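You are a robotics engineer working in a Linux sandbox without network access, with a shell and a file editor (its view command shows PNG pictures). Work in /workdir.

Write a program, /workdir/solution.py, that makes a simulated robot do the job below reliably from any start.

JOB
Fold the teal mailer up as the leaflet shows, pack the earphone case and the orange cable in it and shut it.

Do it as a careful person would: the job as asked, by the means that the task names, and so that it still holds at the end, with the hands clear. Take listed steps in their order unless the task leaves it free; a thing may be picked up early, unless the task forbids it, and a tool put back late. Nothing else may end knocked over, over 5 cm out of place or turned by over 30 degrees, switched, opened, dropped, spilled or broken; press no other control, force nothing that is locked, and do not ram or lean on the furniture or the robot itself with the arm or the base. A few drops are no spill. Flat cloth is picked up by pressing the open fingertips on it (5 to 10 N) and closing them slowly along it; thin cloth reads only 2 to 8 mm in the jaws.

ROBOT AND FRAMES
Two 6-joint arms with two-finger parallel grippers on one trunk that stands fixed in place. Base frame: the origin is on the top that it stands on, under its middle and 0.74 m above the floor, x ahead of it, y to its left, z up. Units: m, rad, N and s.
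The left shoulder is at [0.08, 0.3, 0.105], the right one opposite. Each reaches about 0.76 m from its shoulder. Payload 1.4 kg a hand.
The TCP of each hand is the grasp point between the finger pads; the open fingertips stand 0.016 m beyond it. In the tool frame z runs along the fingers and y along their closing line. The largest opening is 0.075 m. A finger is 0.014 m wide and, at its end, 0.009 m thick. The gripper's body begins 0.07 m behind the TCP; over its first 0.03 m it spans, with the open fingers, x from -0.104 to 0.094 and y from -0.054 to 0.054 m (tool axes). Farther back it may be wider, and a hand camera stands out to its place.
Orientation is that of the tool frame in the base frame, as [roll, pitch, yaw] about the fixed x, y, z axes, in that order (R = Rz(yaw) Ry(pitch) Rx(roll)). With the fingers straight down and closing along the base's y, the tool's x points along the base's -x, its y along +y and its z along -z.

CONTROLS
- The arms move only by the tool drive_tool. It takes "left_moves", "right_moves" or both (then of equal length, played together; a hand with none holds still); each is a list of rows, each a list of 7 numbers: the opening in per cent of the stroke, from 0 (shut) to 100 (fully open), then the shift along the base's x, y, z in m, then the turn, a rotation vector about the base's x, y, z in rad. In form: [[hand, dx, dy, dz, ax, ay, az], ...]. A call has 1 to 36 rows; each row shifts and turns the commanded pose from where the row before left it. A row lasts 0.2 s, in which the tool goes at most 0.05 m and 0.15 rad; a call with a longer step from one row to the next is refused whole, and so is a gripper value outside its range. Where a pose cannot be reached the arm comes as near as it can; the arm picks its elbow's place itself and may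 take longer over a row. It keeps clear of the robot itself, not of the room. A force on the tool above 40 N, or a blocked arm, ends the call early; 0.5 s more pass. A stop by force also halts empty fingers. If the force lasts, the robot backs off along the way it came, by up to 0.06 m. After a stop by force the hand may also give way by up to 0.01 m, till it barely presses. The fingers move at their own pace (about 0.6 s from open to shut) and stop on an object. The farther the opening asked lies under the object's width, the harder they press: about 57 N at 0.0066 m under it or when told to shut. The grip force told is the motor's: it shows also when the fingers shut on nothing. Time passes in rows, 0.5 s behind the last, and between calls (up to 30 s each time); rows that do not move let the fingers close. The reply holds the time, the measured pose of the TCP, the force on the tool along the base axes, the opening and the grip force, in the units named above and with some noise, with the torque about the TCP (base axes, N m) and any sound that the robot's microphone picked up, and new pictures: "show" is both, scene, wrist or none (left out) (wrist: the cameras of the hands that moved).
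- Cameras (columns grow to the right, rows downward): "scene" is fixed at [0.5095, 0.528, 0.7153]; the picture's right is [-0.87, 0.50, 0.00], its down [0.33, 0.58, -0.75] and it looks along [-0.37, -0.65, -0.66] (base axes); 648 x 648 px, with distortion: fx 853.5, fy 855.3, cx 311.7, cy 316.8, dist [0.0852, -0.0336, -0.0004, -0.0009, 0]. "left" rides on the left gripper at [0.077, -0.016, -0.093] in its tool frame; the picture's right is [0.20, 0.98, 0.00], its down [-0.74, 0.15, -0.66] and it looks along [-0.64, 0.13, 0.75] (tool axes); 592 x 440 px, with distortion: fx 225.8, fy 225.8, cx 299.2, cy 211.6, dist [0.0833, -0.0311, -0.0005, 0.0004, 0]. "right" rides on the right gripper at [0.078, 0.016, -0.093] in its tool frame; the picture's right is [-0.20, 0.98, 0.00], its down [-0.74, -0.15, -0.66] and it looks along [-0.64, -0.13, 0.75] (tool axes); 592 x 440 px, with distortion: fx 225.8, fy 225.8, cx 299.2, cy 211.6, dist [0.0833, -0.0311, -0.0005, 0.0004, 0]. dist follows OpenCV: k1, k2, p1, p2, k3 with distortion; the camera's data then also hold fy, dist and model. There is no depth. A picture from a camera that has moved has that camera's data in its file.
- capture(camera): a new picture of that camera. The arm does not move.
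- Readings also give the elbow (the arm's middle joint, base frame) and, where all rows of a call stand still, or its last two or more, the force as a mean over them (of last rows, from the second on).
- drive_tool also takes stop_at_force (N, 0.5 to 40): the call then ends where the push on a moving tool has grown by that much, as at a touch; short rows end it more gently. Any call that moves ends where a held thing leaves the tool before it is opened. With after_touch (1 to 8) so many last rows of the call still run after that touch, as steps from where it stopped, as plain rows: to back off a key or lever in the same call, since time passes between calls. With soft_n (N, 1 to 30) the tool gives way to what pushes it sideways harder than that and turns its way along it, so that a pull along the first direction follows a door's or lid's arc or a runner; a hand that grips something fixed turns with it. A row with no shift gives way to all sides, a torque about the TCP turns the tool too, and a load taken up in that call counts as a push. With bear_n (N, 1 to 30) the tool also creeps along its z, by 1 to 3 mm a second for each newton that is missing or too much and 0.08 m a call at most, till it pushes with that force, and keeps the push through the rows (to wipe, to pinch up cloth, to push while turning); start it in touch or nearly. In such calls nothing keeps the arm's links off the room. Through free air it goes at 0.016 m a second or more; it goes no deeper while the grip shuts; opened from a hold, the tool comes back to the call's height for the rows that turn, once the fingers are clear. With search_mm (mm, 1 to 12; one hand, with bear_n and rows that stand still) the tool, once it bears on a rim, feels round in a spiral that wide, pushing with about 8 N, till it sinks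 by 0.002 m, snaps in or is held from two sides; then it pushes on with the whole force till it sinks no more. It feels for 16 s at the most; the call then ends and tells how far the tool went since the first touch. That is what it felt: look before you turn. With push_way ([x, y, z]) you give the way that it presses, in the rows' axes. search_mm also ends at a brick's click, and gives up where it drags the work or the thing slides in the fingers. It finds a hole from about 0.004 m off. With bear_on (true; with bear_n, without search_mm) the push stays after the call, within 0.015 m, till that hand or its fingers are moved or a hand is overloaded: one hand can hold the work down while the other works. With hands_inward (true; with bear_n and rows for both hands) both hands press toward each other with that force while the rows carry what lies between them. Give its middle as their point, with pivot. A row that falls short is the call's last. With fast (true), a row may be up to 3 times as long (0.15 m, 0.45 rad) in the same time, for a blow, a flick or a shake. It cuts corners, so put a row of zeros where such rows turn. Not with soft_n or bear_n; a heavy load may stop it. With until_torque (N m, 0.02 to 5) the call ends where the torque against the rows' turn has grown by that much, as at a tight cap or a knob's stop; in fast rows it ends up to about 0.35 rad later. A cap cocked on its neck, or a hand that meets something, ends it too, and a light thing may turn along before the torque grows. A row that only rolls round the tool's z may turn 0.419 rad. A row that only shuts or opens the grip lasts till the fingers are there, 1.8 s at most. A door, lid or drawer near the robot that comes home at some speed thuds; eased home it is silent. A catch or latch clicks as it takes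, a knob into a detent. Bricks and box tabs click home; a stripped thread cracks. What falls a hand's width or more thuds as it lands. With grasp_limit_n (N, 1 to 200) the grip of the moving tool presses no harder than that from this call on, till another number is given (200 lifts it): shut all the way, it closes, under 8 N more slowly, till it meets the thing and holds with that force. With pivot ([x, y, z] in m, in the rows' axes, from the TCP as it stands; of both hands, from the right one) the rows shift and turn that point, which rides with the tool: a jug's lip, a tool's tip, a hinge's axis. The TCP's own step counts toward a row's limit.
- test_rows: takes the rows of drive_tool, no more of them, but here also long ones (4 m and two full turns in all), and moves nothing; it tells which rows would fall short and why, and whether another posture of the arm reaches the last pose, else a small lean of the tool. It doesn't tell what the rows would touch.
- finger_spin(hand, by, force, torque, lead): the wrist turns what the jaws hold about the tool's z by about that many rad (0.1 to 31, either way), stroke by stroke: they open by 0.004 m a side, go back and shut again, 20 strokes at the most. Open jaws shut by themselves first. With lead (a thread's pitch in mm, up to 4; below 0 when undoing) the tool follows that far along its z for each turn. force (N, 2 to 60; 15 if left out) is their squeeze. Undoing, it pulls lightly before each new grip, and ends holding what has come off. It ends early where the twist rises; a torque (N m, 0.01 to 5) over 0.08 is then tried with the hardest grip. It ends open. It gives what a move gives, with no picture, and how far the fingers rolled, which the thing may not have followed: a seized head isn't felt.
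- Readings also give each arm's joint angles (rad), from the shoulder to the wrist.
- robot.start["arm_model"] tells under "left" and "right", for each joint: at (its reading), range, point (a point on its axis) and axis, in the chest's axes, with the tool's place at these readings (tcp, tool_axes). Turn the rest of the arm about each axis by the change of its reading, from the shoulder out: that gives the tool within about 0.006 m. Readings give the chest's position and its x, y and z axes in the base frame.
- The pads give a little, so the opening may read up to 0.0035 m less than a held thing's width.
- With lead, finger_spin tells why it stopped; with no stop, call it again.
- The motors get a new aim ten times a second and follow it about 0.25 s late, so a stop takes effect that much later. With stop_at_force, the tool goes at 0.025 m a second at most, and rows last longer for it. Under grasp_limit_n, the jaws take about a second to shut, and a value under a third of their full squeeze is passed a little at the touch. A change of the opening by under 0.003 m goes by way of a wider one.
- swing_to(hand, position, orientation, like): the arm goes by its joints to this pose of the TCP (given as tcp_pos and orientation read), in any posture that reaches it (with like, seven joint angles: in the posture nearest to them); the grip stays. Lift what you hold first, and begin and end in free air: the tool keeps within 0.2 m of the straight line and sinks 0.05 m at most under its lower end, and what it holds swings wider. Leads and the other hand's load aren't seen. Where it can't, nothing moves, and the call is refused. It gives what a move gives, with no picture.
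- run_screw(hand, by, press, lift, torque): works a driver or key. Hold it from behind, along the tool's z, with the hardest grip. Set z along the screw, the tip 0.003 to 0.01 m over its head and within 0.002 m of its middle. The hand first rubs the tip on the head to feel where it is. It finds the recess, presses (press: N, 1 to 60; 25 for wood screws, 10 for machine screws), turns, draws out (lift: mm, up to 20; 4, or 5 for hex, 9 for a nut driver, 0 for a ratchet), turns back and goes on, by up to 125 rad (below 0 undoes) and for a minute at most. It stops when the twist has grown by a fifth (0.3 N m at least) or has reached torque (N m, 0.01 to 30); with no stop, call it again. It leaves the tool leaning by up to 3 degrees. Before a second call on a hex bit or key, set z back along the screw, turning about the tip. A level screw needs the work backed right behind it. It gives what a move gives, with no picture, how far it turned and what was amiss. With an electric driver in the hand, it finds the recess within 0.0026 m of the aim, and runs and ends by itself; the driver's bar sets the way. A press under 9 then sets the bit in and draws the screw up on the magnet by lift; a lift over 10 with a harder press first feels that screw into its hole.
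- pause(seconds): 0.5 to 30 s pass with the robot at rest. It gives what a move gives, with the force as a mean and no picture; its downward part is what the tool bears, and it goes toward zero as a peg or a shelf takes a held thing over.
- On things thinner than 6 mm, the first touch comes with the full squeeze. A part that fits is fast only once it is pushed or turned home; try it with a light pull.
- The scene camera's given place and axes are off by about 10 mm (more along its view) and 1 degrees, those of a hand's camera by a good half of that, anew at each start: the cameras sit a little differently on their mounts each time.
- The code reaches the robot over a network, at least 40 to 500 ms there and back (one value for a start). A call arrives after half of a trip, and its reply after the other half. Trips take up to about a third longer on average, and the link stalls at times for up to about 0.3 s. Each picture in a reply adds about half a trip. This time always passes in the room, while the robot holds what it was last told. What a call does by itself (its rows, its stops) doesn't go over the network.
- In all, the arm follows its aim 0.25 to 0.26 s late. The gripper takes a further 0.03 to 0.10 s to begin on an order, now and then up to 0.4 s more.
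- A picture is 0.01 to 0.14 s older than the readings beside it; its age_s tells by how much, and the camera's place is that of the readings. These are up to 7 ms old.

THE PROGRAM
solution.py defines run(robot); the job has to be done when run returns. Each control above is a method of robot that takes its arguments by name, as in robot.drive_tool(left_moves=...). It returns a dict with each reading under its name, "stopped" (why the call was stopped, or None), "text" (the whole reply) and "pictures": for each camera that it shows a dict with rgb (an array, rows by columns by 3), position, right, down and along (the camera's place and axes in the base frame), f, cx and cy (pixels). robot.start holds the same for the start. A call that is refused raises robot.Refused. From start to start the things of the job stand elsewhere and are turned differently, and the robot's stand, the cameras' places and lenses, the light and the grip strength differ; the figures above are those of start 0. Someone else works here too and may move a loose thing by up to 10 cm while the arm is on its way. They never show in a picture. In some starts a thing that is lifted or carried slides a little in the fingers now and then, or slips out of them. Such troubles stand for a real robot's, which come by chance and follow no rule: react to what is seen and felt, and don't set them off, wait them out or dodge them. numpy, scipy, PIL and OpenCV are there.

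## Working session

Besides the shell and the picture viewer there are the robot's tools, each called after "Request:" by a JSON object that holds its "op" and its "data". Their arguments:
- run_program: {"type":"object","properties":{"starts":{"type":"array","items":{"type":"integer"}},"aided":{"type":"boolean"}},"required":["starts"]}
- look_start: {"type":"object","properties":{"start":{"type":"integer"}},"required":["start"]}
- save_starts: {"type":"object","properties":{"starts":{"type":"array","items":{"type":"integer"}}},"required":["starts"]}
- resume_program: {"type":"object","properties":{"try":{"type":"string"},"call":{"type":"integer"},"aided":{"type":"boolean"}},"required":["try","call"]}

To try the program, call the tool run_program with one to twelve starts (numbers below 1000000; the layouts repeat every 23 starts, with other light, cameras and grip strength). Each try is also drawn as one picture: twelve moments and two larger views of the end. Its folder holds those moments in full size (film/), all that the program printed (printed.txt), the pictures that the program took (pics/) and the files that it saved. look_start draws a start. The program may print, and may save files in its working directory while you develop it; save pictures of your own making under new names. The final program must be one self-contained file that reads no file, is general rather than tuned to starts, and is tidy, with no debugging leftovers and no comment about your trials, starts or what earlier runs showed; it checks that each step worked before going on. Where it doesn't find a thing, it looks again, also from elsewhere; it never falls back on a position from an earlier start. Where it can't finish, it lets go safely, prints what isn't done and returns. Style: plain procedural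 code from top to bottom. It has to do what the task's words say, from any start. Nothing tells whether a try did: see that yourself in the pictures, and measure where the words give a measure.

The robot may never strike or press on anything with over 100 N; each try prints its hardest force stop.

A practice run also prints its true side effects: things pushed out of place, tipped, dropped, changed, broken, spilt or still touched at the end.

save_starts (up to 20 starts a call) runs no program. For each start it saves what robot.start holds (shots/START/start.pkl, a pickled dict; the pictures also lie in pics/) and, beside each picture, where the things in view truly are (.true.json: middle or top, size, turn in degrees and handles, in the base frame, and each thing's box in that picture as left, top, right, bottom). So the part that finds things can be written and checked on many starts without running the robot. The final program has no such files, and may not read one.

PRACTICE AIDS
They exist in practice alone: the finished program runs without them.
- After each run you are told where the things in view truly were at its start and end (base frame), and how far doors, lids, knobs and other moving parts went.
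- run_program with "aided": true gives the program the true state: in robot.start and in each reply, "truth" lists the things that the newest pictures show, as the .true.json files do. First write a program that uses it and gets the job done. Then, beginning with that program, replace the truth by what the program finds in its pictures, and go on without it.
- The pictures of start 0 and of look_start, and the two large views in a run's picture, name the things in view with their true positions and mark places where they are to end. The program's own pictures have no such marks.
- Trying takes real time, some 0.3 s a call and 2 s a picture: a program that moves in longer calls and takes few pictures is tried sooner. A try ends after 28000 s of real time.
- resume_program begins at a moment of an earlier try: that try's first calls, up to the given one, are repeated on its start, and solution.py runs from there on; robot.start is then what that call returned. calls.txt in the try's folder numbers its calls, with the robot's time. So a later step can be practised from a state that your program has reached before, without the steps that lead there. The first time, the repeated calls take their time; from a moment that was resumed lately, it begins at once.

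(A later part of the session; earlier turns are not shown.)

```bash
cd /workdir; cat dev/p6.py; echo ------------; cat dev/p7.py
```

```text
def place():
    drive([{'right':(np.array([0.35,-0.35,0.12]),ori(-10),0),'left':(np.array([0.35,0.3,0.12]),ori(0),0)}])
    both=lambda u,v,z:{'left':T(u,v,z,0),'right':T(u,-v,z,0)}
    way=[both(82,168,25),dict(both(82,168,-3),step=0.008),dict(both(82,132,-3),step=0.01)]
    drive(way); rp('squeeze')
    c0,a0=S['c'],S['a']; way=[]
    for f in (.33,.66,1):
        S['c']=c0+(np.array([0.343,0.032,0])-c0)*f; S['a']=a0*(1-f)
        way.append(both(82,132,-3))
    drive(way,step=0.01); rp('pull')
    drive([both(82,170,-3),both(82,170,40)],step=0.02); rp('off'); frame()

def U(u,v,z,az,tilt,roll):
    return M(-1,u,v,z,az,tilt,az-90+roll,100,37)

def back_wall():
    P=lambda z:T(104,60,z,-30,15)
    drive([{'left':P(25),'right':U(-90,165,70,90,30,0)},{'right':U(-160,155,35,90,62,10)},{'right':U(-168,155,12,90,66,10)}]); rp('ready')
    drive([{'left':P(-19)}],step=0.006); rp('press',['left'])
    drive([{'right':U(-170,105,12,90,66,10)}],step=0.015); rp('under',['right'])
    H=lambda z:M(1,8,60,z,88,54,0)
    drive([{'left':P(25),'step':0.008},{'left':H(45)}]); rp('release'); hold('left',H,25); rp('hold')

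def Q(b,r,v,az,tilt,roll,off,k=0.5,bias=0):
    u,z=arc(-56.5,-1,r,b,off); return {'right':loaded('right',U(u,v,z,az,tilt,roll),wall_force(-1,b,r,k,bias))}

def back_wall2():
    H1=lambda z:M(1,8,60,z,88,54,0); H2=lambda z:M(1,14,112,z,88,54,0)
    drive([Q(20,112,98,90,66,20,6),Q(40,110,95,90,66,38,3),Q(62,108,92,90,66,55,0),Q(85,105,90,90,66,68,-3),Q(105,102,88,90,66,75,-6)],step=0.015); rp('wing')
    drive([Q(85,105,90,90,66,68,-3,0.3),Q(62,108,90,90,66,55,0,0),Q(50,108,88,90,66,48,4,0)],step=0.015); rp('back')
    drive([{'left':H1(4),'step':0.015},{'left':H1(16)},{'left':H2(16)}]); hold('left',H2,25,16); rp('hold')
    drive([Q(62,108,88,90,66,55,0,0.2),Q(85,105,88,90,66,68,-3),Q(105,102,86,90,66,75,-6)],step=0.015); rp('wing')
    drive([Q(122,100,85,90,64,78,-7)],step=0.015); rp('wing')
    drive([Q(138,98,84,90,60,80,-8)],step=0.015); rp('wing')
    drive([Q(152,98,84,90,56,80,-8)],step=0.015); rp('wing')
    drive([Q(122,100,86,90,64,78,-3,0.2),Q(100,102,88,90,66,75,0,0),Q(85,105,90,90,66,68,5,0),Q(76,108,95,92,66,65,12,0),Q(76,108,170,95,66,65,12,0)],step=0.012); rp('out')
    drive([{'right':U(-20,210,100,92,40,30)},{'left':H2(4),'step':0.015},{'left':H2(25)}]); rp('off')

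def front_wall():
    frame(); S['ang']=dict(B=70)
    H=lambda z:M(1,-14,-15,z,100,30,-85)
    def P(f,az,tilt,r,off,k=0.45):
        u,z=arc(56.5,1,r,f,off); return loaded('right',M(-1,u,35,z,az,tilt,0),wall_force(1,f,r,k))
    drive([{'right':M(-1,100,150,70,100,35,0),'left':M(1,30,100,40,92,42,-45)},{'left':M(1,10,40,30,96,33,-80)},{'right':M(-1,138,50,20,88,62,0),'left':H(25)}]); hold('left',H,22); rp('hold'); S['ang']=None
    drive([{'right':M(-1,136,35,-28,88,62,0)},{'right':M(-1,110,35,-28,74,64,0)}],step=0.02); rp('under',['right'])
    drive([{'right':P(*a)} for a in ((0,74,64,54,22),(30,75,64,52,13),(60,75,62,50,9),(90,72,58,50,9))],step=0.012); rp('fold 90')
    drive([{'right':P(*a)} for a in ((115,72,54,48,9),(135,75,50,48,8),(155,77,48,48,7))],step=0.012); rp('fold',['right'])
    drive([{'right':P(f,80,47,r,off,0)} for f,r,off in ((135,48,10),(110,48,12),(80,48,14),(72,90,14))],step=0.015); rp('back')



def G(s,z=22,g=0,u=57.5,v=45,tilt=37):
    return M(s,u,v,z,82,tilt,-90,g)

def pinch_front(s):
    h=hand(s)
    drive([{h:G(s,85,100,64)},{h:G(s,22,100,61),'step':0.02},{h:G(s,22,45,60),'n':2}]+[{h:G(s,22,g)} for g in (36,28,21,15,10,5,0,0)]); rp('pinch',[h])

def unpinch(s):
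    h=hand(s)
    drive([{h:G(s,22,g,58)} for g in (10,20,30,40)]+[{h:G(s,90,40,66)}])

def front_ear(s):
    h=hand(s)
    V=lambda u,v,z:M(s,u,v,z,90,39,-90)
    def P(f,rho=40,r=22,off=9,k=0.16):
        p,n=on('EFl',dict(F=86,EFl=f),56.5+r,90+rho,off)
        return push(s,V(*p),n*spring(k,f,rho))
    drive([{h:V(50,140,85)},{h:V(88,132,80)},{h:V(88,130,22)}]); rp('ready',[h])
    drive([P(0,off=12),P(30),P(60),P(90)],step=0.012); rp('ear',[h])
    drive([P(115),P(140)],step=0.012); rp('ear',[h])
    drive([P(165)],step=0.012); rp('ear',[h])
    drive([P(140,k=0),P(110,k=0),P(80,k=0,off=14),{h:V(20,130,85)}],step=0.02); rp('out',[h])


def Lg(s,B,L,g=0,v=70,r=102,off=0):
    p,n=on('L',dict(B=B,L=L),-56.5-r,v,off); up=np.cross(n,[0,1,0])*1.0
    up*=np.sign(up[2]); t=np.radians(58)
    return D(s,p,-(np.sin(t)*np.array([0,1,0])+np.cos(t)*up),-up,g)

def grip_lid(s,B,L=0):
    h=hand(s)
    drive([{h:Lg(s,B,L,100,150,135,-4)},{h:Lg(s,B,L,100,off=-4),'step':0.02},{h:Lg(s,B,L,45,off=-4),'n':2}]+[{h:Lg(s,B,L,g,off=-4)} for g in (36,28,21,15,10,5,0,0)]); rp('grip',[h])

def ungrip_lid(s,B,L=0):
    h=hand(s)
    drive([{h:Lg(s,B,L),'step':0.012}]+[{h:Lg(s,B,L,g)} for g in (15,30,60)]+[{h:Lg(s,B,L,60,150,135)}]); rp('ungrip',[h])

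def back_ear(s,B=88):
    h=hand(s)
    def P(f,r=24,rho=36,off=8,k=0.12):
        p,n=on('EBl',dict(B=B,EBl=f),-56.5-r,90+rho,off)
        return push(s,M(s,*p,90,55,-10),n*spring(k,f,rho))
    drive([{h:M(s,-40,195,70,90,50,-35)},{h:M(s,-88,175,28,90,55,-10)},{h:M(s,-88,132,24,90,55,-10)}]); rp('ready',[h])
    drive([P(0,off=18),P(30,off=12),P(60),P(90),P(115),P(140),P(152)],step=0.012); rp('ear')
    drive([P(140,k=0),{h:M(s,-24,78,78,90,55,-10)},{h:M(s,-10,150,90,90,52,-10)}],step=0.02); rp('out')

def under_chain(s,P,F):
    h,k=hand(s),hand(-s)
    U=lambda v,z:M(s,12,v,z,90,58,0)
    drive([{h:U(245,50)},{h:U(245,15),k:rolled(-s,P,10),'step':0.012,'n':8}]); rp('rolled')
    drive([{h:U(200,15)}],step=0.012); rp('under')
    drive([{k:P,'n':5},push(-s,P,F)],step=0.008); rp('down')

def one_finger(s,o,b,tilt,rho=42,off=8,F=0,g=0):
    p,n=on('Il',dict(Ol=o,Cl=b*.6,Il=b*.4),12,163.2+rho,off)
    return push(s,M(s,*p,90,tilt,0,g,-g*0.375),n*F)

def two_fingers(s,c,i,F,r=26,rho=42):
    a=dict(Ol=90,Cl=c,Il=i)
    p,n=on('Il',a,12,163.2+rho,4.5); q,m=on('Ol',a,12,93.3+r,4.5)
    d=q-p; tilt=np.degrees(np.arctan2(-d[2],d[1])); w=np.linalg.norm(d)-9
    return push(s,M(s,*(p+q)/2,90,tilt,0,np.clip(w/0.75,0,100)),F)

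def side_wall(s):
    h=hand(s)
    drive([one_finger(s,25,6,58,off=16),one_finger(s,45,8,58,off=10,F=1),one_finger(s,70,10,60,F=1.5)],step=0.012); rp('raise')
    drive([dict(one_finger(s,75,10,60,F=1.5,g=100),n=4),one_finger(s,90,14,60,F=2,g=100)],step=0.012); rp('open')
    drive([dict(two_fingers(s,40,15,(0,-4,-2)),n=4)],step=0.012); rp('curl')
    drive([dict(two_fingers(s,70,20,(0,-4,-4)),n=4)],step=0.012); rp('roll')
    drive([dict(two_fingers(s,90,40,(0,-4,-5)),n=4)],step=0.012); rp('roll')
    drive([dict(two_fingers(s,92,68,(0,-4,-4)),n=4)],step=0.012); rp('roll')
    drive([dict(two_fingers(s,90,90,(0,-3,-3)),n=4)],step=0.012); rp('roll')
    drive([dict(push(s,M(s,12,90,24,90,0,0,0),(0,-2,-3)),n=4)],step=0.012); rp('shut')

def E(s,z,w,u=0,v=76,tilt=56):
    return M(s,u,v,z,86,tilt,-90,w/0.75)

def press_ears(s,D=14):
    h=hand(s)
    drive([{h:E(s,95,58,-4)},{h:E(s,66,58,-4),'step':0.012}]); rp('over',[h])
    drive([dict(push(s,E(s,61,58,-4),(0,0,-5)),n=2)]+[dict(push(s,E(s,z,w,u),(0,0,-f)),n=2) for z,w,u,f in ((58,46,-3,7),(55,34,-2,9),(52,22,-1,11),(49,12,0,D))]); rp('pressed',[h])

def vee(s,b,F,rho=37,r=27,u=10,g=None):
    c=min(.68*b,78); a=dict(Ol=90,Cl=c,Il=b-c)
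    p,n=on('Il',a,u,163.2+rho,4.5); q,m=on('Ol',a,u,93.3+r,4.5)
    d=q-p; tilt=np.degrees(np.arctan2(-d[2],d[1])); w=np.linalg.norm(d)-9
    return push(s,M(s,*(p+q)/2,90,min(tilt,(180-b)*.6),0,np.clip(w/0.75,0,100) if g is None else g),F)

def Rl(s,u,v,z,tilt,pitch,w,g=None):
    """the inner pad's tip at (u, v, z), jaws w apart"""
    R=rot('z',S['a'])@rot('x',-s*tilt)@rot('y',pitch)@DOWN
    return A(u,s*v,z,R,w/0.75 if g is None else g,-s*w/2)

def Rv(s,b,c,tilt,pitch,F,o=90,w=None,u=-4,rho=42,gap=0,g=None):
    p,n=on('Il',dict(Ol=o,Cl=c,Il=b-c),u,163.2+rho,0); t=np.radians(tilt); d=94.8+gap-p[1]
    if w is None: w=d/np.cos(t) if tilt>0 else d*np.cos(t)-(65-p[2])*np.sin(t)
    return push(s,Rl(s,*p,tilt,pitch,min(w,75),g),F)

def raise_side(s):
    h=hand(s)
    def f(o,b,tilt,pitch,off,F,w=0):
        p,n=on('Il',dict(Ol=o,Cl=b*.6,Il=b*.4),0,163.2+42,off)
        return push(s,Rl(s,*p,tilt,pitch,w),n*F)
    drive([f(25,6,58,5,16,0),f(45,8,58,10,10,1),f(70,10,60,18,6,1),dict(f(75,10,60,20,5,1,75),n=4),f(90,14,60,22,3,1.5,75)],step=0.012); rp('raise')
    drive([dict(Rv(s,35,25,56,24,(0,-2,-1),w=72),n=2),dict(Rv(s,55,42,48,25,(0,-2,-2),gap=2),n=2),dict(Rv(s,72,55,40,23,(0,-1,-3)),n=2),dict(Rv(s,87,63,33,20,(0,-1,-4)),n=2)],step=0.012); rp('V')

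def roll_in(s):
    drive([dict(Rv(s,108,88,25,14,(0,-1,-4)),n=2),dict(Rv(s,130,100,14,10,(0,-1,-4)),n=2)]); rp('roll')

def latch(s):
    h=hand(s)
    drive([dict(Rv(s,148,100,0,10,(0,0,-4)),n=2),dict(Rv(s,158,100,-13,10,(0,0,-4)),n=3)]); rp('deep',[h])
    P=lambda t,D:push(s,Rl(s,-4,84,24,t,10,18,0),(0,0,-D))
    drive([dict(P(-13,8),n=6)]); rp('shut',[h])
    drive([dict(P(-10,8),n=4)],grasp_limit_n=11); rp('light',[h])
    for D in (16,24):
        drive([P(-10,D)],step=0.006); rp('down',[h])
        if 'click' in S['heard']: break
    drive([P(-10,2)],step=0.012)
    p,R=pose(h)
    drive([{h:(p,R,36),'n':3},{h:(p-R[:,2]*0.06,R,36)}],step=0.015,grasp_limit_n=200); rp('out',[h])

def E(s,z,w,u=0,v=76,tilt=56):
    return M(s,u,v,z,80,tilt,-90,w/0.75)

def press_ears(s,D=12):
    h=hand(s)
    drive([{h:E(s,95,66,-4)},{h:E(s,66,66,-4),'step':0.012}]); rp('over',[h])
    drive([dict(push(s,E(s,61,66,-4),(0,0,-5)),n=2)]+[dict(push(s,E(s,z,w,u),(0,0,-f)),n=2) for z,w,u,f in ((58,54,-3,7),(55,42,-2,9),(52,30,-1,11),(49,18,0,D))]); rp('pressed',[h])
------------

def front_wall():
    frame(); S['ang']=dict(B=72)
    H=lambda z:M(1,-15,-15,z,92,30,-90)
    def P(f,az,tilt,r,off,k=0.45):
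        u,z=arc(56.5,1,r,f,off); return loaded('right',M(-1,u,35,z,az,tilt,0),wall_force(1,f,r,k))
    drive([{'right':M(-1,100,150,70,100,35,0),'left':M(1,30,100,40,92,42,-45)},{'left':M(1,10,40,30,92,33,-82)},{'right':M(-1,138,50,20,88,62,0),'left':H(25)}]); hold('left',H,22); rp('hold'); S['ang']=None
    drive([{'right':M(-1,136,35,-28,88,62,0)},{'right':M(-1,110,35,-28,74,64,0)}],step=0.02); rp('under',['right'])
    drive([{'right':P(*a)} for a in ((0,74,64,54,22),(30,75,64,52,13),(60,75,62,50,9),(90,72,58,50,9))],step=0.012); rp('fold 90')
    drive([{'right':P(*a)} for a in ((115,72,54,48,9),(135,75,50,48,8),(155,77,48,48,7,0.5))],step=0.012); rp('fold',['right']); wait(12); rp('held')
    drive([{'right':P(f,80,47,r,off,0)} for f,r,off in ((135,48,10),(110,48,12),(85,48,14),(80,95,14))],step=0.015); rp('back')
    S['ang']=dict(B=72,F=88)
    drive([{'left':H(4),'step':0.015},{'left':H(40)},{'left':M(1,0,60,85,90,34,-85)},{'left':M(1,0,150,95,90,45,-50),'right':M(-1,20,200,100,95,45,-30)}]); rp('off')

def back_press():
    frame()
    H=lambda z:M(1,-2,122,z,90,54,0)
    def P(b,az,tilt,off,k=0.45,v=60,r=48):
        u,z=arc(-56.5,-1,r,b,off); return {'right':loaded('right',M(-1,u,v,z,az,tilt,-90),wall_force(-1,b,r,k))}
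    drive([{'left':M(1,-2,150,70,90,54,0),'right':M(-1,-85,200,70,125,58,-70)},{'left':H(25),'right':M(-1,-98,165,42,148,62,-90)}]); hold('left',H,24); rp('hold')
    drive([{'right':M(-1,-98,60,42,150,62,-90)}],step=0.025); rp('behind',['right']); S['ang']=None
    drive([P(72,150,62,9,0),P(90,145,56,9,0.1),P(108,140,48,9,0.2),P(125,135,38,8,0.3),P(140,130,30,7),P(155,125,25,6,0.55)],step=0.012); rp('pressed'); wait(12); rp('held')
    drive([P(135,130,32,8,0),P(110,140,48,10,0),P(85,145,56,12,0),{'right':M(-1,-88,60,46,145,58,-90)}],step=0.015); rp('let go')
    drive([{'right':M(-1,-88,170,48,140,58,-90)},{'right':M(-1,-40,210,100,100,45,-50)}],step=0.025)
    drive([{'left':H(4),'step':0.015},{'left':H(30)},{'left':M(1,0,160,95,90,45,-50)}]); rp('off')

def pinch_front(s):
    h=hand(s)
    drive([{h:G(s,85,100,57)},{h:G(s,22,100,57),'step':0.02},{h:G(s,22,45,57),'n':2}]+[{h:G(s,22,g)} for g in (36,28,21,15,10,5,0,0)]); rp('pinch',[h])

def unpinch(s):
    h=hand(s)
    drive([{h:G(s,22,g)} for g in (10,20,30,40)]+[{h:G(s,90,40)}])

def front_ear(s):
    h=hand(s)
    V=lambda u,v,z:M(s,u,v,z,90,39,-90)
    def P(f,rho=40,r=22,off=9,k=0.07):
        p,n=on('EFl',dict(F=89,EFl=f),56.5+r,90+rho,off)
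        return push(s,V(*p),n*spring(k,f,rho))
    drive([{h:V(50,150,90)},{h:V(95,130,85)},{h:V(95,128,22)}]); rp('ready',[h])
    drive([P(-10,off=12),P(25),P(60),P(90),P(115),P(135),P(150)],step=0.012); rp('ear'); wait(2)
    drive([P(130,k=0),P(105,k=0),P(80,k=0,off=14),{h:V(15,130,30)}],step=0.02); rp('out',[h])

def back_ear(s,B=88):
    h=hand(s)
    def P(f,r=18,rho=38,off=8,k=0.07):
        p,n=on('EBl',dict(B=B,EBl=f),-56.5-r,90+rho,off)
        return push(s,M(s,*p,90,55,-10),n*spring(k,f,rho))
    drive([{h:M(s,0,170,45,90,48,-60)},{h:M(s,-40,190,45,90,52,-30)},{h:M(s,-93,175,24,90,55,-10)},{h:M(s,-93,130,20,90,55,-10)}]); rp('ready',[h])
    drive([P(-10,off=14),P(25,off=11),P(60),P(90)],step=0.012); rp('ear')
    drive([P(115),P(135),P(150)],step=0.012); rp('ear'); wait(2)
    drive([P(130,k=0),P(105,k=0),P(80,k=0,off=14),{h:M(s,-10,150,50,90,55,-10)}],step=0.02); rp('out')

def guide_lid(s):
    h=hand(s); P=lambda g,v=70,r=90,off=-5:Lg(s,90,0,g,v,r,off)
    drive([{h:P(100,150,125,4)},{h:P(100,off=4),'step':0.02},{h:P(50,off=-2),'n':3}]+[{h:P(g)} for g in (42,35,28,22,16,11,11)]); rp('guide')

def unguide(s):
    h=hand(s); P=lambda g,v=70,r=90,off=0:Lg(s,90,0,g,v,r,off)
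    drive([{h:P(60),'n':3},{h:P(60,160,135)}]); rp('unguide',[h])

def carry(c,a,poses,n=8,**kw):
    c0,a0=S['c'],S['a']; way=[]
    for f in np.linspace(0,1,n+1)[1:]:
        S['c']=c0+(np.array([*c,0])-c0)*f; S['a']=a0+(a-a0)*f; way.append(poses())
    drive(way,step=0.01,**kw)

PITCH=25
def raise_side(s):
    h=hand(s)
    def f(o,b,tilt,pitch,off,F,w=0):
        p,n=on('Il',dict(Ol=o,Cl=b*.6,Il=b*.4),0,163.2+42,off)
        return push(s,Rl(s,*p,tilt,pitch,w),n*F)
    drive([f(25,6,58,5,16,0),f(45,8,58,10,10,1),f(65,10,60,14,7,1)],step=0.012); rp('raise')
    carry((0.305,0.02*s),15*s,lambda:{**f(65,10,60,14,7,1),hand(-s):G(-s)}); rp('turned'); frame()
    drive([{**push(-s,G(-s),(0,0,-14)),**f(70,10,60,20,6,1)},dict(f(75,10,60,22,5,1,75),n=4),f(90,14,60,24,3,1.5,75)],step=0.012); rp('raise')
    drive([dict(Rv(s,35,25,56,25,(0,-2,-1),w=72),n=2),dict(Rv(s,55,42,48,25,(0,-2,-2),gap=2),n=2),dict(Rv(s,72,55,40,25,(0,-1,-3)),n=2),dict(Rv(s,87,63,33,25,(0,-1,-4)),n=2)],step=0.012); rp('V')

def guide_lid(s):
    h=hand(s); P=lambda g,v=70,r=85,off=-8:Lg(s,90,0,g,v,r,off)
    drive([{h:P(100,150,125,4)},{h:P(100,off=4),'step':0.02},{h:P(50,off=-2),'n':3}]+[{h:P(g)} for g in (42,35,28,22,16,11,11)]); rp('guide')

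def latch(s):
    h=hand(s); U=-8
    V=lambda b,c,t,rho:dict(Rv(s,b,c,t,PITCH,(0,0,-4),u=U,rho=rho),n=2)
    drive([V(108,88,25,40),V(130,100,14,36)]); rp('roll',[h])
    drive([V(148,100,2,33),V(158,100,-8,32)]); rp('deep',[h])
    P=lambda t,D:push(s,Rl(s,U,83,37,t,PITCH,14,0),(0,0,-D))
    drive([dict(P(-8,6),n=6)]); rp('shut',[h])
    drive([dict(P(-8,6),n=4)],grasp_limit_n=11); rp('light',[h])
    for D in (16,24):
        drive([P(-8,D)],step=0.006); rp('down',[h])
        if 'click' in S['heard']: break
    drive([P(-8,2)],step=0.012)
    p,R=pose(h)
    drive([{h:(p,R,50),'n':3},{h:(p+rot('z',S['a'])@[0,0.008*s,0.045],rot(rot('z',S['a'])[:,0],-10*s)@R,50)}],step=0.015,grasp_limit_n=200); rp('out',[h])

def raise_side(s):
    h=hand(s)
    def f(o,b,tilt,pitch,off,F,w=0):
        p,n=on('Il',dict(Ol=o,Cl=b*.6,Il=b*.4),0,163.2+42,off)
        return push(s,Rl(s,*p,tilt,pitch,w),n*F)
    drive([f(25,6,58,5,16,0),f(45,8,58,10,10,1),f(65,10,60,14,7,1)],step=0.012); rp('raise')
    carry((0.297,0.025*s),12*s,lambda:{**f(65,10,60,14,7,1),hand(-s):G(-s)}); rp('turned'); frame()
    drive([{**push(-s,G(-s),(0,0,-14)),**f(70,10,60,20,6,1)},dict(f(75,10,60,22,5,1,75),n=4),f(90,14,60,24,3,1.5,75)],step=0.012); rp('raise')
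    drive([dict(Rv(s,35,25,56,25,(0,-2,-1),w=72),n=2),dict(Rv(s,55,42,48,26,(0,-2,-2),gap=2),n=2),dict(Rv(s,72,55,40,28,(0,-1,-3)),n=2),dict(Rv(s,87,63,33,29,(0,-1,-4)),n=2)],step=0.012); rp('V')

def E(s,z,w,u=0,v=76,tilt=57):
    return M(s,u,v,z,77,tilt,-90,w/0.75)

def press_ears(s,D=8):
    h=hand(s)
    drive([{h:E(s,85,54,0)},{h:E(s,68,54,-2),'step':0.012}]); rp('over',[h])
    drive([dict(push(s,E(s,62,54,-2),(0,0,-4)),n=2)]+[dict(push(s,E(s,z,w,u),(0,0,-f)),n=2) for z,w,u,f in ((59,46,-1,6),(57,38,0,D),(56,32,0,D))]); rp('pressed',[h])

def latch(s):
    h=hand(s); U=-8
    V=lambda b,c,t,pitch,rho,u=U:dict(Rv(s,b,c,t,pitch,(0,0,-4),u=u,rho=rho),n=2)
    drive([V(90,66,15,29,40,-4),V(94,70,0,28,38,-5)]); rp('upright',[h])
    drive([V(110,90,-2,25,36,-6),V(130,100,-4,22,34)]); rp('roll',[h])
    drive([V(148,100,-6,20,32),V(158,100,-8,20,31)]); rp('deep',[h])
    P=lambda t,D:push(s,Rl(s,U,85,37,t,20,14,0),(0,0,-D))
    drive([dict(P(-8,6),n=6)]); rp('shut',[h])
    drive([dict(P(-8,6),n=4)],grasp_limit_n=11); rp('light',[h])
    for D in (16,24):
        drive([P(-8,D)],step=0.006); rp('down',[h])
        if 'click' in S['heard']: break
    drive([P(-8,2)],step=0.012)
    p,R=pose(h)
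    drive([{h:(p,R,50),'n':3},{h:(p+rot('z',S['a'])@[0.01,0.008*s,0.045],rot(rot('z',S['a'])[:,0],-10*s)@R,50)}],step=0.015,grasp_limit_n=200); rp('out',[h])

def E(s,u,z,v=80):
    return M(s,u,v,z,80,60,-100)

def press_ears(s,D=7):
    h=hand(s)
    drive([{h:E(s,-10,90)},{h:E(s,-30,72),'step':0.012}]); rp('over',[h])
    drive([dict(push(s,E(s,-30,62),(0,0,-4)),n=3),dict(push(s,E(s,-20,60),(2,0,-D)),n=3),dict(push(s,E(s,-14,58),(1,0,-D)),n=2)]); rp('pressed',[h])

def latch(s):
    h=hand(s); U=-8
    V=lambda b,c,t,pitch,rho,D,u=U:dict(Rv(s,b,c,t,pitch,(0,0,-D),u=u,rho=rho),n=2)
    drive([V(96,72,24,29,42,5,-4),V(108,88,14,28,40,6,-5)]); rp('upright',[h])
    drive([V(120,95,7,26,38,7,-6),V(134,100,0,23,36,7)]); rp('roll',[h])
    drive([V(148,100,-5,20,34,7),V(158,100,-8,20,33,7)]); rp('deep',[h])
    P=lambda t,D:push(s,Rl(s,U,85,35,t,20,14,0),(0,0,-D))
    drive([dict(P(-8,7),n=6)]); rp('shut',[h])
    drive([dict(P(-8,7),n=4)],grasp_limit_n=11); rp('light',[h])
    for D in (16,24):
        drive([P(-8,D)],step=0.006); rp('down',[h])
        if 'click' in S['heard']: break
    drive([P(-8,2)],step=0.012)
    p,R=pose(h)
    drive([{h:(p,R,50),'n':3},{h:(p+rot('z',S['a'])@[0.01,0.008*s,0.045],rot(rot('z',S['a'])[:,0],-10*s)@R,50)}],step=0.015,grasp_limit_n=200); rp('out',[h])

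def top_press(s,D=18):
    h=hand(s); P=lambda z:Rl(s,0,87,z,-4,20,0)
    drive([{h:P(85),'n':4},{h:P(68),'step':0.01}]); rp('over',[h])
    drive([push(s,P(66),(0,0,-D))],step=0.008); rp('top',[h])
    drive([{h:P(70),'step':0.015},{h:P(85)}]); rp('off',[h])

def latch(s):
    h=hand(s); U=-11
    V=lambda b,c,t,pitch,rho,D,u=U:dict(Rv(s,b,c,t,pitch,(0,0,-D),u=u,rho=rho),n=2)
    drive([V(96,72,24,28,42,5,-6),V(108,88,14,26,40,6,-8)]); rp('upright',[h])
    drive([V(120,95,7,24,38,7,-10),V(134,100,2,22,36,7)]); rp('roll',[h])
    drive([V(148,100,-2,20,34,7),V(158,100,-4,20,33,7)]); rp('deep',[h])
    P=lambda t,D:push(s,Rl(s,U,85,35,t,20,14,0),(0,0,-D))
    drive([dict(P(-4,7),n=6)]); rp('shut',[h])
    drive([dict(P(-4,7),n=4)],grasp_limit_n=11); rp('light',[h])
    for D in (16,24,30):
        drive([P(-4,D)],step=0.006); rp('down',[h])
        if 'click' in S['heard']: break
    drive([P(-4,2)],step=0.012)
    p,R=pose(h)
    drive([{h:(p,R,50),'n':3},{h:(p+rot('z',S['a'])@[0.01,0.008*s,0.045],rot(rot('z',S['a'])[:,0],-10*s)@R,50)}],step=0.015,grasp_limit_n=200); rp('out',[h])

def back_ear(s,B=86):
    h=hand(s)
    def P(f,r=16,rho=38,off=8,k=0.08,B=B):
        p,n=on('EBl',dict(B=B,EBl=f),-56.5-r,90+rho,off)
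        return push(s,M(s,*p,90,55,-10),n*spring(k,f,rho))
    drive([{h:M(s,-30,200,70,90,50,-30)},{h:M(s,-93,175,24,90,55,-10)},{h:M(s,-93,130,18,90,55,-10)}]); rp('ready',[h])
    drive([P(-10,off=14),P(25,off=11),P(60),P(90),P(115),P(140),P(162,B=80)],step=0.012); rp('ear'); wait(9)
    drive([P(140,k=0),P(115,k=0),P(90,k=0,off=14),{h:M(s,-20,160,50,90,55,-10)}],step=0.02); rp('out')

def front_ear(s):
    h=hand(s)
    V=lambda u,v,z:M(s,u,v,z,90,39,-90)
    def P(f,rho=40,r=22,off=9,k=0.07):
        p,n=on('EFl',dict(F=89,EFl=f),56.5+r,90+rho,off)
        return push(s,V(*p),n*spring(k,f,rho))
    drive([{h:M(s,10,165,90,90,48,-50)},{h:V(50,150,90)},{h:V(95,130,85)},{h:V(95,128,22)}]); rp('ready',[h])
    drive([P(-10,off=12),P(25),P(60),P(90),P(115),P(135),P(156)],step=0.012); rp('ear'); wait(6)
    drive([P(135,k=0),P(115,k=0),P(90,k=0,off=14),{h:V(15,130,40)}],step=0.02); rp('out',[h])

def raise_side(s):
    h=hand(s)
    def f(o,b,tilt,pitch,off,F,w=0,rho=42):
        p,n=on('Il',dict(Ol=o,Cl=b*.6,Il=b*.4),0,163.2+rho,off)
        return push(s,Rl(s,*p,tilt,pitch,w),n*F)
    drive([f(25,6,58,5,16,0,rho=34),f(45,8,58,10,10,1,rho=32),f(65,10,60,14,7,1,rho=34)],step=0.012); rp('raise')
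    carry((0.297,0.025*s),12*s,lambda:{**f(65,10,60,14,7,1,rho=34),hand(-s):G(-s)}); rp('turned'); frame()
    drive([{**push(-s,G(-s),(0,0,-14)),**f(70,10,60,20,6,1,rho=37)},dict(f(75,10,60,22,5,1,75,rho=39),n=4),f(90,14,60,24,3,1.5,75)],step=0.012); rp('raise')
    drive([dict(Rv(s,35,25,56,25,(0,-2,-1),w=72),n=2),dict(Rv(s,55,42,48,26,(0,-2,-2),gap=2),n=2),dict(Rv(s,72,55,40,28,(0,-1,-3)),n=2),dict(Rv(s,87,63,33,29,(0,-1,-4)),n=2)],step=0.012); rp('V')

def side(s,first):
    h,k=hand(s),hand(-s)
    carry((0.32,0.018*s),0,lambda:{k:G(-s),h:M(s,0,220,100,95,48,-35)},n=5); rp('shift'); frame()
    under_chain(s,G(-s),(0,0,-14))
    raise_side(s)
    drive([{k:G(-s)}],step=0.012); unpinch(-s); frame()
    if first: press_ears(-s); frame()
    else: drive([{k:G(-s,100,40,40,130)}]); rp('free')
    latch(s)
    if first: drive([{k:E(-s,-14,60),'step':0.015},{k:E(-s,10,95,110)}]); rp('off')
    frame(); top_press(s); frame()
```

```bash
cd /workdir; cat dev/p8.py; echo ------------; cat dev/p9.py; echo -----------; cat dev/m.py; echo ----; cat dev/mk.sh dev/pr.sh
```

```text
def upright(s):
    h=hand(s); Q=lambda u,v,z:M(s,u,v,z,100,56,-80)
    def P(b,off,F=0,v=80,r=90):
        u,z=arc(-56.5,-1,r,b,off); return push(s,Q(u,v,z),(F,0,0))
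    drive([{h:M(s,-20,175,85,92,50,-50)},{h:Q(-115,165,85)},{h:Q(-115,80,80)}]); rp('behind',[h])
    drive([P(75,12),P(85,10),P(94,9,1)],step=0.012); rp('pushed',[h]); wait(3)
    drive([P(80,14),{h:Q(-90,175,85)},{h:M(s,-20,200,90,92,50,-40)}],step=0.025); rp('upright',[h])

def top_press(s,D=18):
    h=hand(s); P=lambda z:Rl(s,0,87,z,0,17,0)
    drive([{h:P(76),'n':4},{h:P(68),'step':0.01}]); rp('over',[h])
    drive([push(s,P(66),(0,0,-D))],step=0.008); rp('top',[h])
    drive([{h:P(70),'step':0.015},{h:Rl(s,15,95,85,10,12,0)}]); rp('off',[h])

def side(s,first):
    h,k=hand(s),hand(-s)
    carry((0.32,0.018*s),0,lambda:{k:G(-s),h:M(s,0,220,100,95,48,-35)},n=5); rp('shift'); frame()
    under_chain(s,G(-s),(0,0,-14))
    raise_side(s)
    drive([{k:G(-s)}],step=0.012); unpinch(-s); frame()
    drive([{k:G(-s,100,40,40,130)}]); rp('free')
    latch(s)
    frame(); top_press(s); frame()
------------

TILT=61
BB=88
def Sd(s,p,w,y,roll=0,tilt=None,az=90):
    """hand from the side, jaws along u, w apart; the point y ahead of their middle is at p"""
    R=rot('z',S['a'])@rot('y',roll)@rot('z',-S['a'])@lean(s*az,tilt or TILT,s*(az-180))
    return A(p[0],s*p[1],p[2],R,np.clip(w/0.75,0,100),s*y)

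def lid_pt(r,v,L=0,off=-1.5,B=None): return on('L',dict(B=B or BB,L=L),-119.2-r,v,off)[0]

def close(h,P,w0,w1=0):
    ws=[w for w in (34,27,21,16,11,7,4,0,0) if w1<=w<w0]
    return [{h:P(w)} for w in ws]

def grip_lid(s):
    h=hand(s); P=lambda w,v=68,r=42:Sd(s,lid_pt(r,v),w,0)
    drive([{h:P(75,165,75)},{h:P(75),'step':0.02},{h:P(36),'n':2}]+close(h,P,36)); rp('grip')

def ungrip_lid(s):
    h=hand(s); P=lambda w,v=68,r=42:Sd(s,lid_pt(r,v),w,0)
    drive([{h:P(w)} for w in (8,16,26,40)]+[{h:P(40,165,75)}]); rp('ungrip',[h])

def wing(s,k=0.14):
    h=hand(s)
    def P(f,rho=32,off=3,r=38):
        p,n=on('Wl',dict(B=BB,Wl=f),-119.2-r,82+rho,off)
        w=75 if f<100 else min(75,p[0]-lid_pt(r,0,off=0)[0]+(150-f)*0.7)
        return push(s,Sd(s,p,w,w/2+9*np.clip((110-f)/40,0,1),tilt=np.interp(f,(75,135),(61,70))),n*spring(k,f,rho))
    drive([{h:Sd(s,(-85,170,125),75,46)},P(-20,off=10)]); rp('ready',[h])
    drive([P(0,off=6),P(25),P(50),P(75),P(95)],step=0.012); rp('wing')
    drive([P(115),P(135),P(150)],step=0.012); rp('wing')
    Q=lambda w:Sd(s,lid_pt(30,59,off=-3),w,0,tilt=70)
    drive([{h:Q(w)} for w in (16,11,7,4,0,0)]); rp('pinch')

def unwing(s):
    h=hand(s); Q=lambda w,v,r=30:Sd(s,lid_pt(r,v,off=0),w,-w/2+2,tilt=np.interp(v,(60,110),(70,60)))
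    drive([{h:Q(12,59)},{h:Q(25,60)},{h:Q(40,65)},{h:Q(52,78)},{h:Q(55,105,52)},{h:Q(55,160,75)}],step=0.02); rp('let go')

def corner(s,L,T,F=(0,0,0),rho=31,v=35,extra=0,roll=None):
    a=dict(B=BB,L=L,T=T)
    p,n=on('T',a,-229.1-rho,v,0); q,m=on('L',a,-229.1+rho,v,0); d=p-q
    w=np.linalg.norm(d)+extra
    return push(s,Sd(s,q,w,-w/2,np.degrees(np.arctan2(-d[2],d[0])) if roll is None else roll),F)

def tuck(s,k=0.22):
    h=hand(s)
    def P(f,roll,rho=33,off=6):
        p,n=on('T',dict(B=BB,T=f),-229.1-rho,35,off)
        return push(s,Sd(s,p,75,37.5+9*np.clip((110-f)/60,0,1),roll),n*spring(k,f,rho))
    drive([{h:Sd(s,(-90,150,190),75,46,-10)},{h:Sd(s,(-90,35,205),75,46,-10)}]); rp('ready',[h])
    drive([P(0,-10),P(25,-15),P(50,-20),P(75,-25),P(95,-30)],step=0.012); rp('tuck')
    drive([dict(corner(s,0,100,(0,0,-4),extra=12),n=3),dict(corner(s,0,103,(0,0,-4)),n=3)]); rp('V')

def shut(s):
    h=hand(s)
    for Ls in ((12,24,36),(48,58),(64,69)):
        drive([corner(s,L,120,(0,0,-4)) for L in Ls],step=0.012); rp('lid',[h])
    P=lambda L,w,roll,D:push(s,Sd(s,lid_pt(80,35,L,6),w,-w/2-4,roll),(0,0,-D))
    drive([dict(P(72,55,28,3),n=3),dict(P(80,70,5,4),n=3)]); rp('free',[h])
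    drive([P(92,70,0,8)],step=0.008); rp('down',[h]); wait(8); rp('held',[h])
    drive([{h:Sd(s,(20,35,85),70,-39),'step':0.01},{h:Sd(s,(20,150,130),70,-39)}]); rp('off',[h]); wait(5); rp('end',[h])

def follow(way,gain=0.8,most=12,tag=None,**kw):
    """drive through the poses one at a time, adding to each command what the joints have lagged so far"""
    lag=S.setdefault('lag',{})
    for w in way:
        cmd={}; want={}
        for h in HANDS:
            if h in w:
                want[h]=ik(h,*w[h][:2],joints(h))[0]
                p,R,_,_=fk(h,want[h]+lag.get(h,0)); cmd[h]=(p,R,w[h][2])
        drive([cmd],step=0.012,**kw)
        for h in want:
            d=lag.get(h,0)+gain*(want[h]-joints(h))
            over=np.abs(KP*d/(most*np.array([.35,.35,.35,.22,.2,.06]))).max()
            lag[h]=d/max(over,1)
        if tag:
            rp(tag+' '+' '.join(str(qerr(h)[1]) for h in want),list(want))

def tuck(s):
    h,k=hand(s),hand(-s); H=Sd(-s,lid_pt(30,59,off=-3),0,0,tilt=70)
    def P(f,roll,rho=36,off=6):
        p,n=on('T',dict(B=BB,T=f),-229.1-rho,35,off)
        return {h:Sd(s,p,75,37.5+9*np.clip((110-f)/60,0,1),roll),k:H}
    drive([{h:Sd(s,(-90,150,190),75,46,-10)},{h:Sd(s,(-90,35,210),75,46,-10)}]); rp('ready',[h])
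    S['lag']={}
    follow([P(0,-10),P(15,-10),P(30,-15),P(42,-15),P(54,-20),P(66,-20),P(78,-25),P(90,-30),P(100,-30)],tag='tuck')
    follow([{**corner(s,0,100,extra=14),k:H},{**corner(s,0,103),k:H}],tag='V')

def lid_hold(s,w=0,v=62,r=42): return Sd(s,lid_pt(r,v),w,0)
def wing_hold(s,w=0): return Sd(s,lid_pt(32,58,off=-3),w,0,tilt=70)

def grip_lid(s):
    h=hand(s); P=lambda w,v=62,r=42:lid_hold(s,w,v,r)
    drive([{h:P(75,165,75)},{h:P(75),'step':0.02},{h:P(36),'n':2}]+close(h,P,36)); rp('grip')

def ungrip_lid(s):
    h=hand(s); P=lambda w,v=62,r=42:lid_hold(s,w,v,r)
    drive([{h:P(w)} for w in (8,16,26,40)]+[{h:P(40,165,75)}]); rp('ungrip',[h])

def wing(s,H):
    h,k=hand(s),hand(-s)
    def P(f,rho=41,r=54,off=3):
        p,n=on('Wl',dict(B=BB,Wl=f),-119.2-r,82+rho,off)
        w=75 if f<100 else min(75,p[0]-lid_pt(r,0,off=0)[0]+(150-f)*0.7)
        return {h:Sd(s,p,w,w/2+9*np.clip((110-f)/40,0,1),tilt=np.interp(f,(75,135),(61,70))),k:H}
    drive([{h:Sd(s,(-85,170,125),75,46)},P(-20,off=10)]); rp('ready',[h])
    S['lag']={}
    follow([P(8),P(26),P(44),P(62),P(80,40),P(98,38,50),P(116,35,45),P(135,32,40)],tag='wing')
    drive([{h:wing_hold(s,w),k:H} for w in (24,16,11,7,4,0,0)],step=0.012); rp('pinch')

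def unwing(s):
    h=hand(s); Q=lambda w,v,r=32:Sd(s,lid_pt(r,v,off=0),w,-w/2+2,tilt=np.interp(v,(60,110),(70,60)))
    drive([{h:Q(12,58)},{h:Q(25,60)},{h:Q(40,65)},{h:Q(52,78)},{h:Q(55,105,45)},{h:Q(55,160,75)}],step=0.02); rp('let go')

def tuck(s,H):
    h,k=hand(s),hand(-s)
    def P(f,roll,rho=38,off=6):
        p,n=on('T',dict(B=BB,T=f),-229.1-rho,35,off)
        return {h:Sd(s,p,75,37.5+9*np.clip((110-f)/60,0,1),roll),k:H}
    drive([{h:Sd(s,(-90,150,190),75,46,-10)},{h:Sd(s,(-90,35,210),75,46,-10)}]); rp('ready',[h])
    S['lag']={}
    follow([P(5,-10),P(22,-10),P(38,-15),P(54,-20),P(70,-20),P(85,-25),P(100,-30)],tag='tuck')
    follow([{**corner(s,0,100,extra=14),k:H},{**corner(s,0,103),k:H}],tag='V')

def crease(f,M0): return M0*np.interp(f,(-5,12,45,90,150),(0,0.9,1,1.2,1.5))*1000

def wing(s,H):
    h,k=hand(s),hand(-s)
    def P(f,rho=38,r=52,off=3,load=1):
        p,n=on('Wl',dict(B=BB,Wl=f),-119.2-r,82+rho,off); F=n*crease(f,0.09)/rho*load
        w=75 if f<100 else min(75,p[0]-lid_pt(r,0,off=0)[0]+(150-f)*0.6)
        p=p+[6*F[0]-1.5*F[1],0,0]
        return {**push(s,Sd(s,p,w,w/2+9*np.clip((110-f)/40,0,1),tilt=np.interp(f,(75,135),(61,70))),F),**push(-s,H,F*[-1,1,0])}
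    drive([{h:Sd(s,(-85,170,125),75,46)},P(-20,off=10)]); rp('ready',[h])
    for w in ([P(0),P(12),P(30)],[P(50)],[P(70)],[P(90)],[P(110,36,48)],[P(130,33,42,load=0.4)]):
        drive(w,step=0.01); rp('wing')
    drive([{h:wing_hold(s,w),k:H} for w in (24,16,11,7,4,0,0)],step=0.012); rp('pinch')

def corner(s,L,T,F=(0,0,0),rho=31,v=12,extra=0,roll=None):
    a=dict(B=BB,L=L,T=T)
    p,n=on('T',a,-229.1-rho,v,0); q,m=on('L',a,-229.1+rho,v,0); d=p-q
    w=np.linalg.norm(d)+extra
    return push(s,Sd(s,q,w,-w/2,np.degrees(np.arctan2(-d[2],d[0])) if roll is None else roll),F)

def tuck(s,H):
    h,k=hand(s),hand(-s)
    def P(f,roll,rho=36,off=5):
        p,n=on('T',dict(B=BB,T=f),-229.1-rho,12,off); F=n*crease(f,0.13)/rho
        p=p+[3*F[0]-1*F[2],0,0]
        return {**push(s,Sd(s,p,75,37.5+9*np.clip((110-f)/60,0,1),roll),F),**push(-s,H,F*[-1,0,0])}
    drive([{h:Sd(s,(-90,150,190),75,46,-10)},{h:Sd(s,(-90,12,210),75,46,-10)}]); rp('ready',[h])
    for w in ([P(0,-10),P(12,-10),P(30,-10)],[P(50,-15)],[P(70,-20)],[P(90,-25)],[P(102,-30)]):
        drive(w,step=0.01); rp('tuck')
    drive([{**corner(s,0,100,(0,0,-4),extra=14),k:H,'n':3},{**corner(s,0,105,(0,0,-3)),'n':3}]); rp('V')

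def shut(s):
    h=hand(s)
    for Ls in ((12,24),(36,48),(58,),(64,69)):
        drive([corner(s,L,120,(0,0,-4)) for L in Ls],step=0.012); rp('lid',[h])
    P=lambda L,w,roll,D:push(s,Sd(s,lid_pt(80,12,L,6),w,-w/2-4,roll),(0,0,-D))
    drive([dict(P(72,55,28,3),n=3),dict(P(80,70,5,4),n=3)]); rp('free',[h])
    drive([P(92,70,0,8)],step=0.008); rp('down',[h]); wait(8); rp('held',[h])
    drive([{h:Sd(s,(20,12,85),70,-39),'step':0.01},{h:Sd(s,(-10,150,120),70,-39)}]); rp('off',[h]); wait(5); rp('end',[h])

def corner(s,L,T,F=(0,0,0),rho=34,v=12,extra=0,off=0,roll=None):
    a=dict(B=BB,L=L,T=T)
    p,n=on('T',a,-229.1-rho,v,off); q,m=on('L',a,-229.1+rho,v,0); d=p-q
    w=min(75,np.linalg.norm(d)+extra)
    return push(s,Sd(s,p,w,w/2,np.degrees(np.arctan2(-d[2],d[0])) if roll is None else roll),F)

def tuck(s,H):
    h,k=hand(s),hand(-s)
    def P(f,roll,rho=39,w=75,load=1):
        p,n=on('T',dict(B=BB,T=f),-229.1-rho,12,np.interp(f,(0,50),(5,-2))); F=n*crease(f,0.14)/rho*load
        p=p+[3*F[0]-1*F[2],0,0]
        return {**push(s,Sd(s,p,w,w/2+9*np.clip((110-f)/60,0,1),roll),F),**push(-s,H,F*[-1,0,0])}
    drive([{h:Sd(s,(-90,150,190),75,46,-10)},{h:Sd(s,(-90,12,210),75,46,-10)}]); rp('ready',[h])
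    for w in ([P(0,-10),P(12,-10),P(30,-10)],[P(50,-15),P(70,-20)],[P(90,-25),P(105,-28)],[P(120,-28,38,58,0.9)],[P(128,-26,37,40,0.7)]):
        drive(w,step=0.01); rp('tuck')
    drive([{**corner(s,0,130,(0,0,-3),off=-2),k:H,'n':3},{**corner(s,0,130,(0,0,-2)),'n':3}]); rp('V')

def shut(s):
    h=hand(s)
    for Ls in ((12,24),(36,48),(58,),(64,69)):
        drive([corner(s,L,130,(0.5,0,-2)) for L in Ls],step=0.012); rp('lid',[h])
    P=lambda L,w,roll,D:push(s,Sd(s,lid_pt(78,12,L,3),w,-w/2-2,roll),(0,0,-D))
    drive([dict(P(70,42,30,2),n=3)]); rp('free',[h])
    drive([dict(P(72,55,15,2),n=3),dict(P(78,70,0,3),n=3)]); rp('free',[h])
    drive([P(92,70,0,7)],step=0.008); rp('down',[h]); wait(8); rp('held',[h])
    drive([{h:Sd(s,(20,12,75),70,-39),'step':0.01},{h:Sd(s,(20,12,150),70,-39,tilt=50)}]); rp('off',[h]); wait(5); rp('end',[h])

def corner(s,L,T,N=0,rho=31,v=5,extra=4,off=0,roll=None):
    a=dict(B=BB,L=L,T=T)
    p,n=on('T',a,-229.1-rho,v,off); q,m=on('L',a,-229.1+rho,v,0); d=p-q
    w=min(75,np.linalg.norm(d)+extra); e=np.radians(180-BB-L)
    F=-N*np.array([np.cos(e),0,np.sin(e)])+np.interp(L,(0,12,70),(0,0.9,1.2))*m
    return push(s,Sd(s,p,w,w/2,np.degrees(np.arctan2(-d[2],d[0])) if roll is None else roll),F)

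def tuck(s,H):
    h,k=hand(s),hand(-s)
    def P(f,roll,rho=38,w=75,load=1):
        p,n=on('T',dict(B=BB,T=f),-229.1-rho,5,np.interp(f,(0,50),(5,-2))); F=n*crease(f,0.14)/rho*load
        p=p+[3*F[0]-1*F[2],0,0]
        return {**push(s,Sd(s,p,w,w/2+9*np.clip((110-f)/60,0,1),roll),F),**push(-s,H,F*[-1,0,0])}
    drive([{h:Sd(s,(-90,150,190),75,46,-10)},{h:Sd(s,(-90,5,210),75,46,-10)}]); rp('ready',[h])
    for w in ([P(0,-10),P(12,-10),P(30,-10)],[P(50,-15),P(70,-20)],[P(90,-25),P(108,-28,36,66)]):
        drive(w,step=0.01); rp('tuck')
    drive([{**corner(s,0,112,5.5,off=-2),k:H,'n':4}]); rp('V')

def shut(s):
    h,k=hand(s),hand(-s)
    Br=lambda u,v,z:Sd(-s,(u,v,z),0,0,tilt=52,az=118)
    drive([corner(s,L,112,5.5) for L in (12,24,34)],step=0.012); rp('lid',[h]); frame()
    drive([{k:Br(-95,150,70)},{k:Br(-85,22,38)},{k:Br(-68,22,36),'step':0.008}]); rp('brace')
    for Ls in ((46,),(56,),(64,),(72,)):
        drive([{**corner(s,L,112,6),**push(-s,Br(-66,22,36),(np.interp(L,(40,70),(0.5,2.5)),0,0))} for L in Ls],step=0.012); rp('lid')
    P=lambda L,w,roll,D:push(s,Sd(s,lid_pt(80,5,L,3),w,-w/2-2,roll),(0,0,-D))
    drive([{**P(73,50,25,2),k:Br(-66,22,36),'n':4}]); rp('free',[h])
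    drive([dict(P(76,60,10,2),n=3),dict(P(82,70,0,3),n=3)]); rp('free',[h])
    drive([P(92,70,0,7)],step=0.008); rp('down',[h]); wait(8); rp('held',[h])
    drive([{h:Sd(s,(20,5,75),70,-39),k:Br(-85,25,45),'step':0.01},{h:Sd(s,(20,12,150),70,-39,tilt=50),k:Br(-85,150,100)}]); rp('off',[h]); wait(5); rp('end',[h])
-----------

def run(robot):
    begin(robot); frame(); S['ang']=None
    tuck(1,wing_hold(-1))
    unwing(-1); frame()
    shut(1)
    cap('scene')
    save(); quiet()
----
#!/bin/bash
# R=run:call dev/mk.sh files
cd /workdir; cat dev/lib.py "$@" > solution.py
if [ -n "$R" ]; then python3 - "$R" >> solution.py <<'P'
import sys,glob,pickle,base64
r,c=sys.argv[1].split(':')
d=glob.glob(f'/workdir/runs/{r}*')[0]
print('\nRESUME = %r'%base64.b64encode(pickle.dumps(pickle.load(open(d+'/snaps.pkl','rb'))[int(c)])).decode())
P
fi
python3 -m py_compile solution.py
#!/bin/bash
d=$(ls -d /workdir/runs/${1}* | sort -V | tail -1); echo $d; grep -v '^ *$' $d/printed.txt | cut -c1-${W:-220}
```

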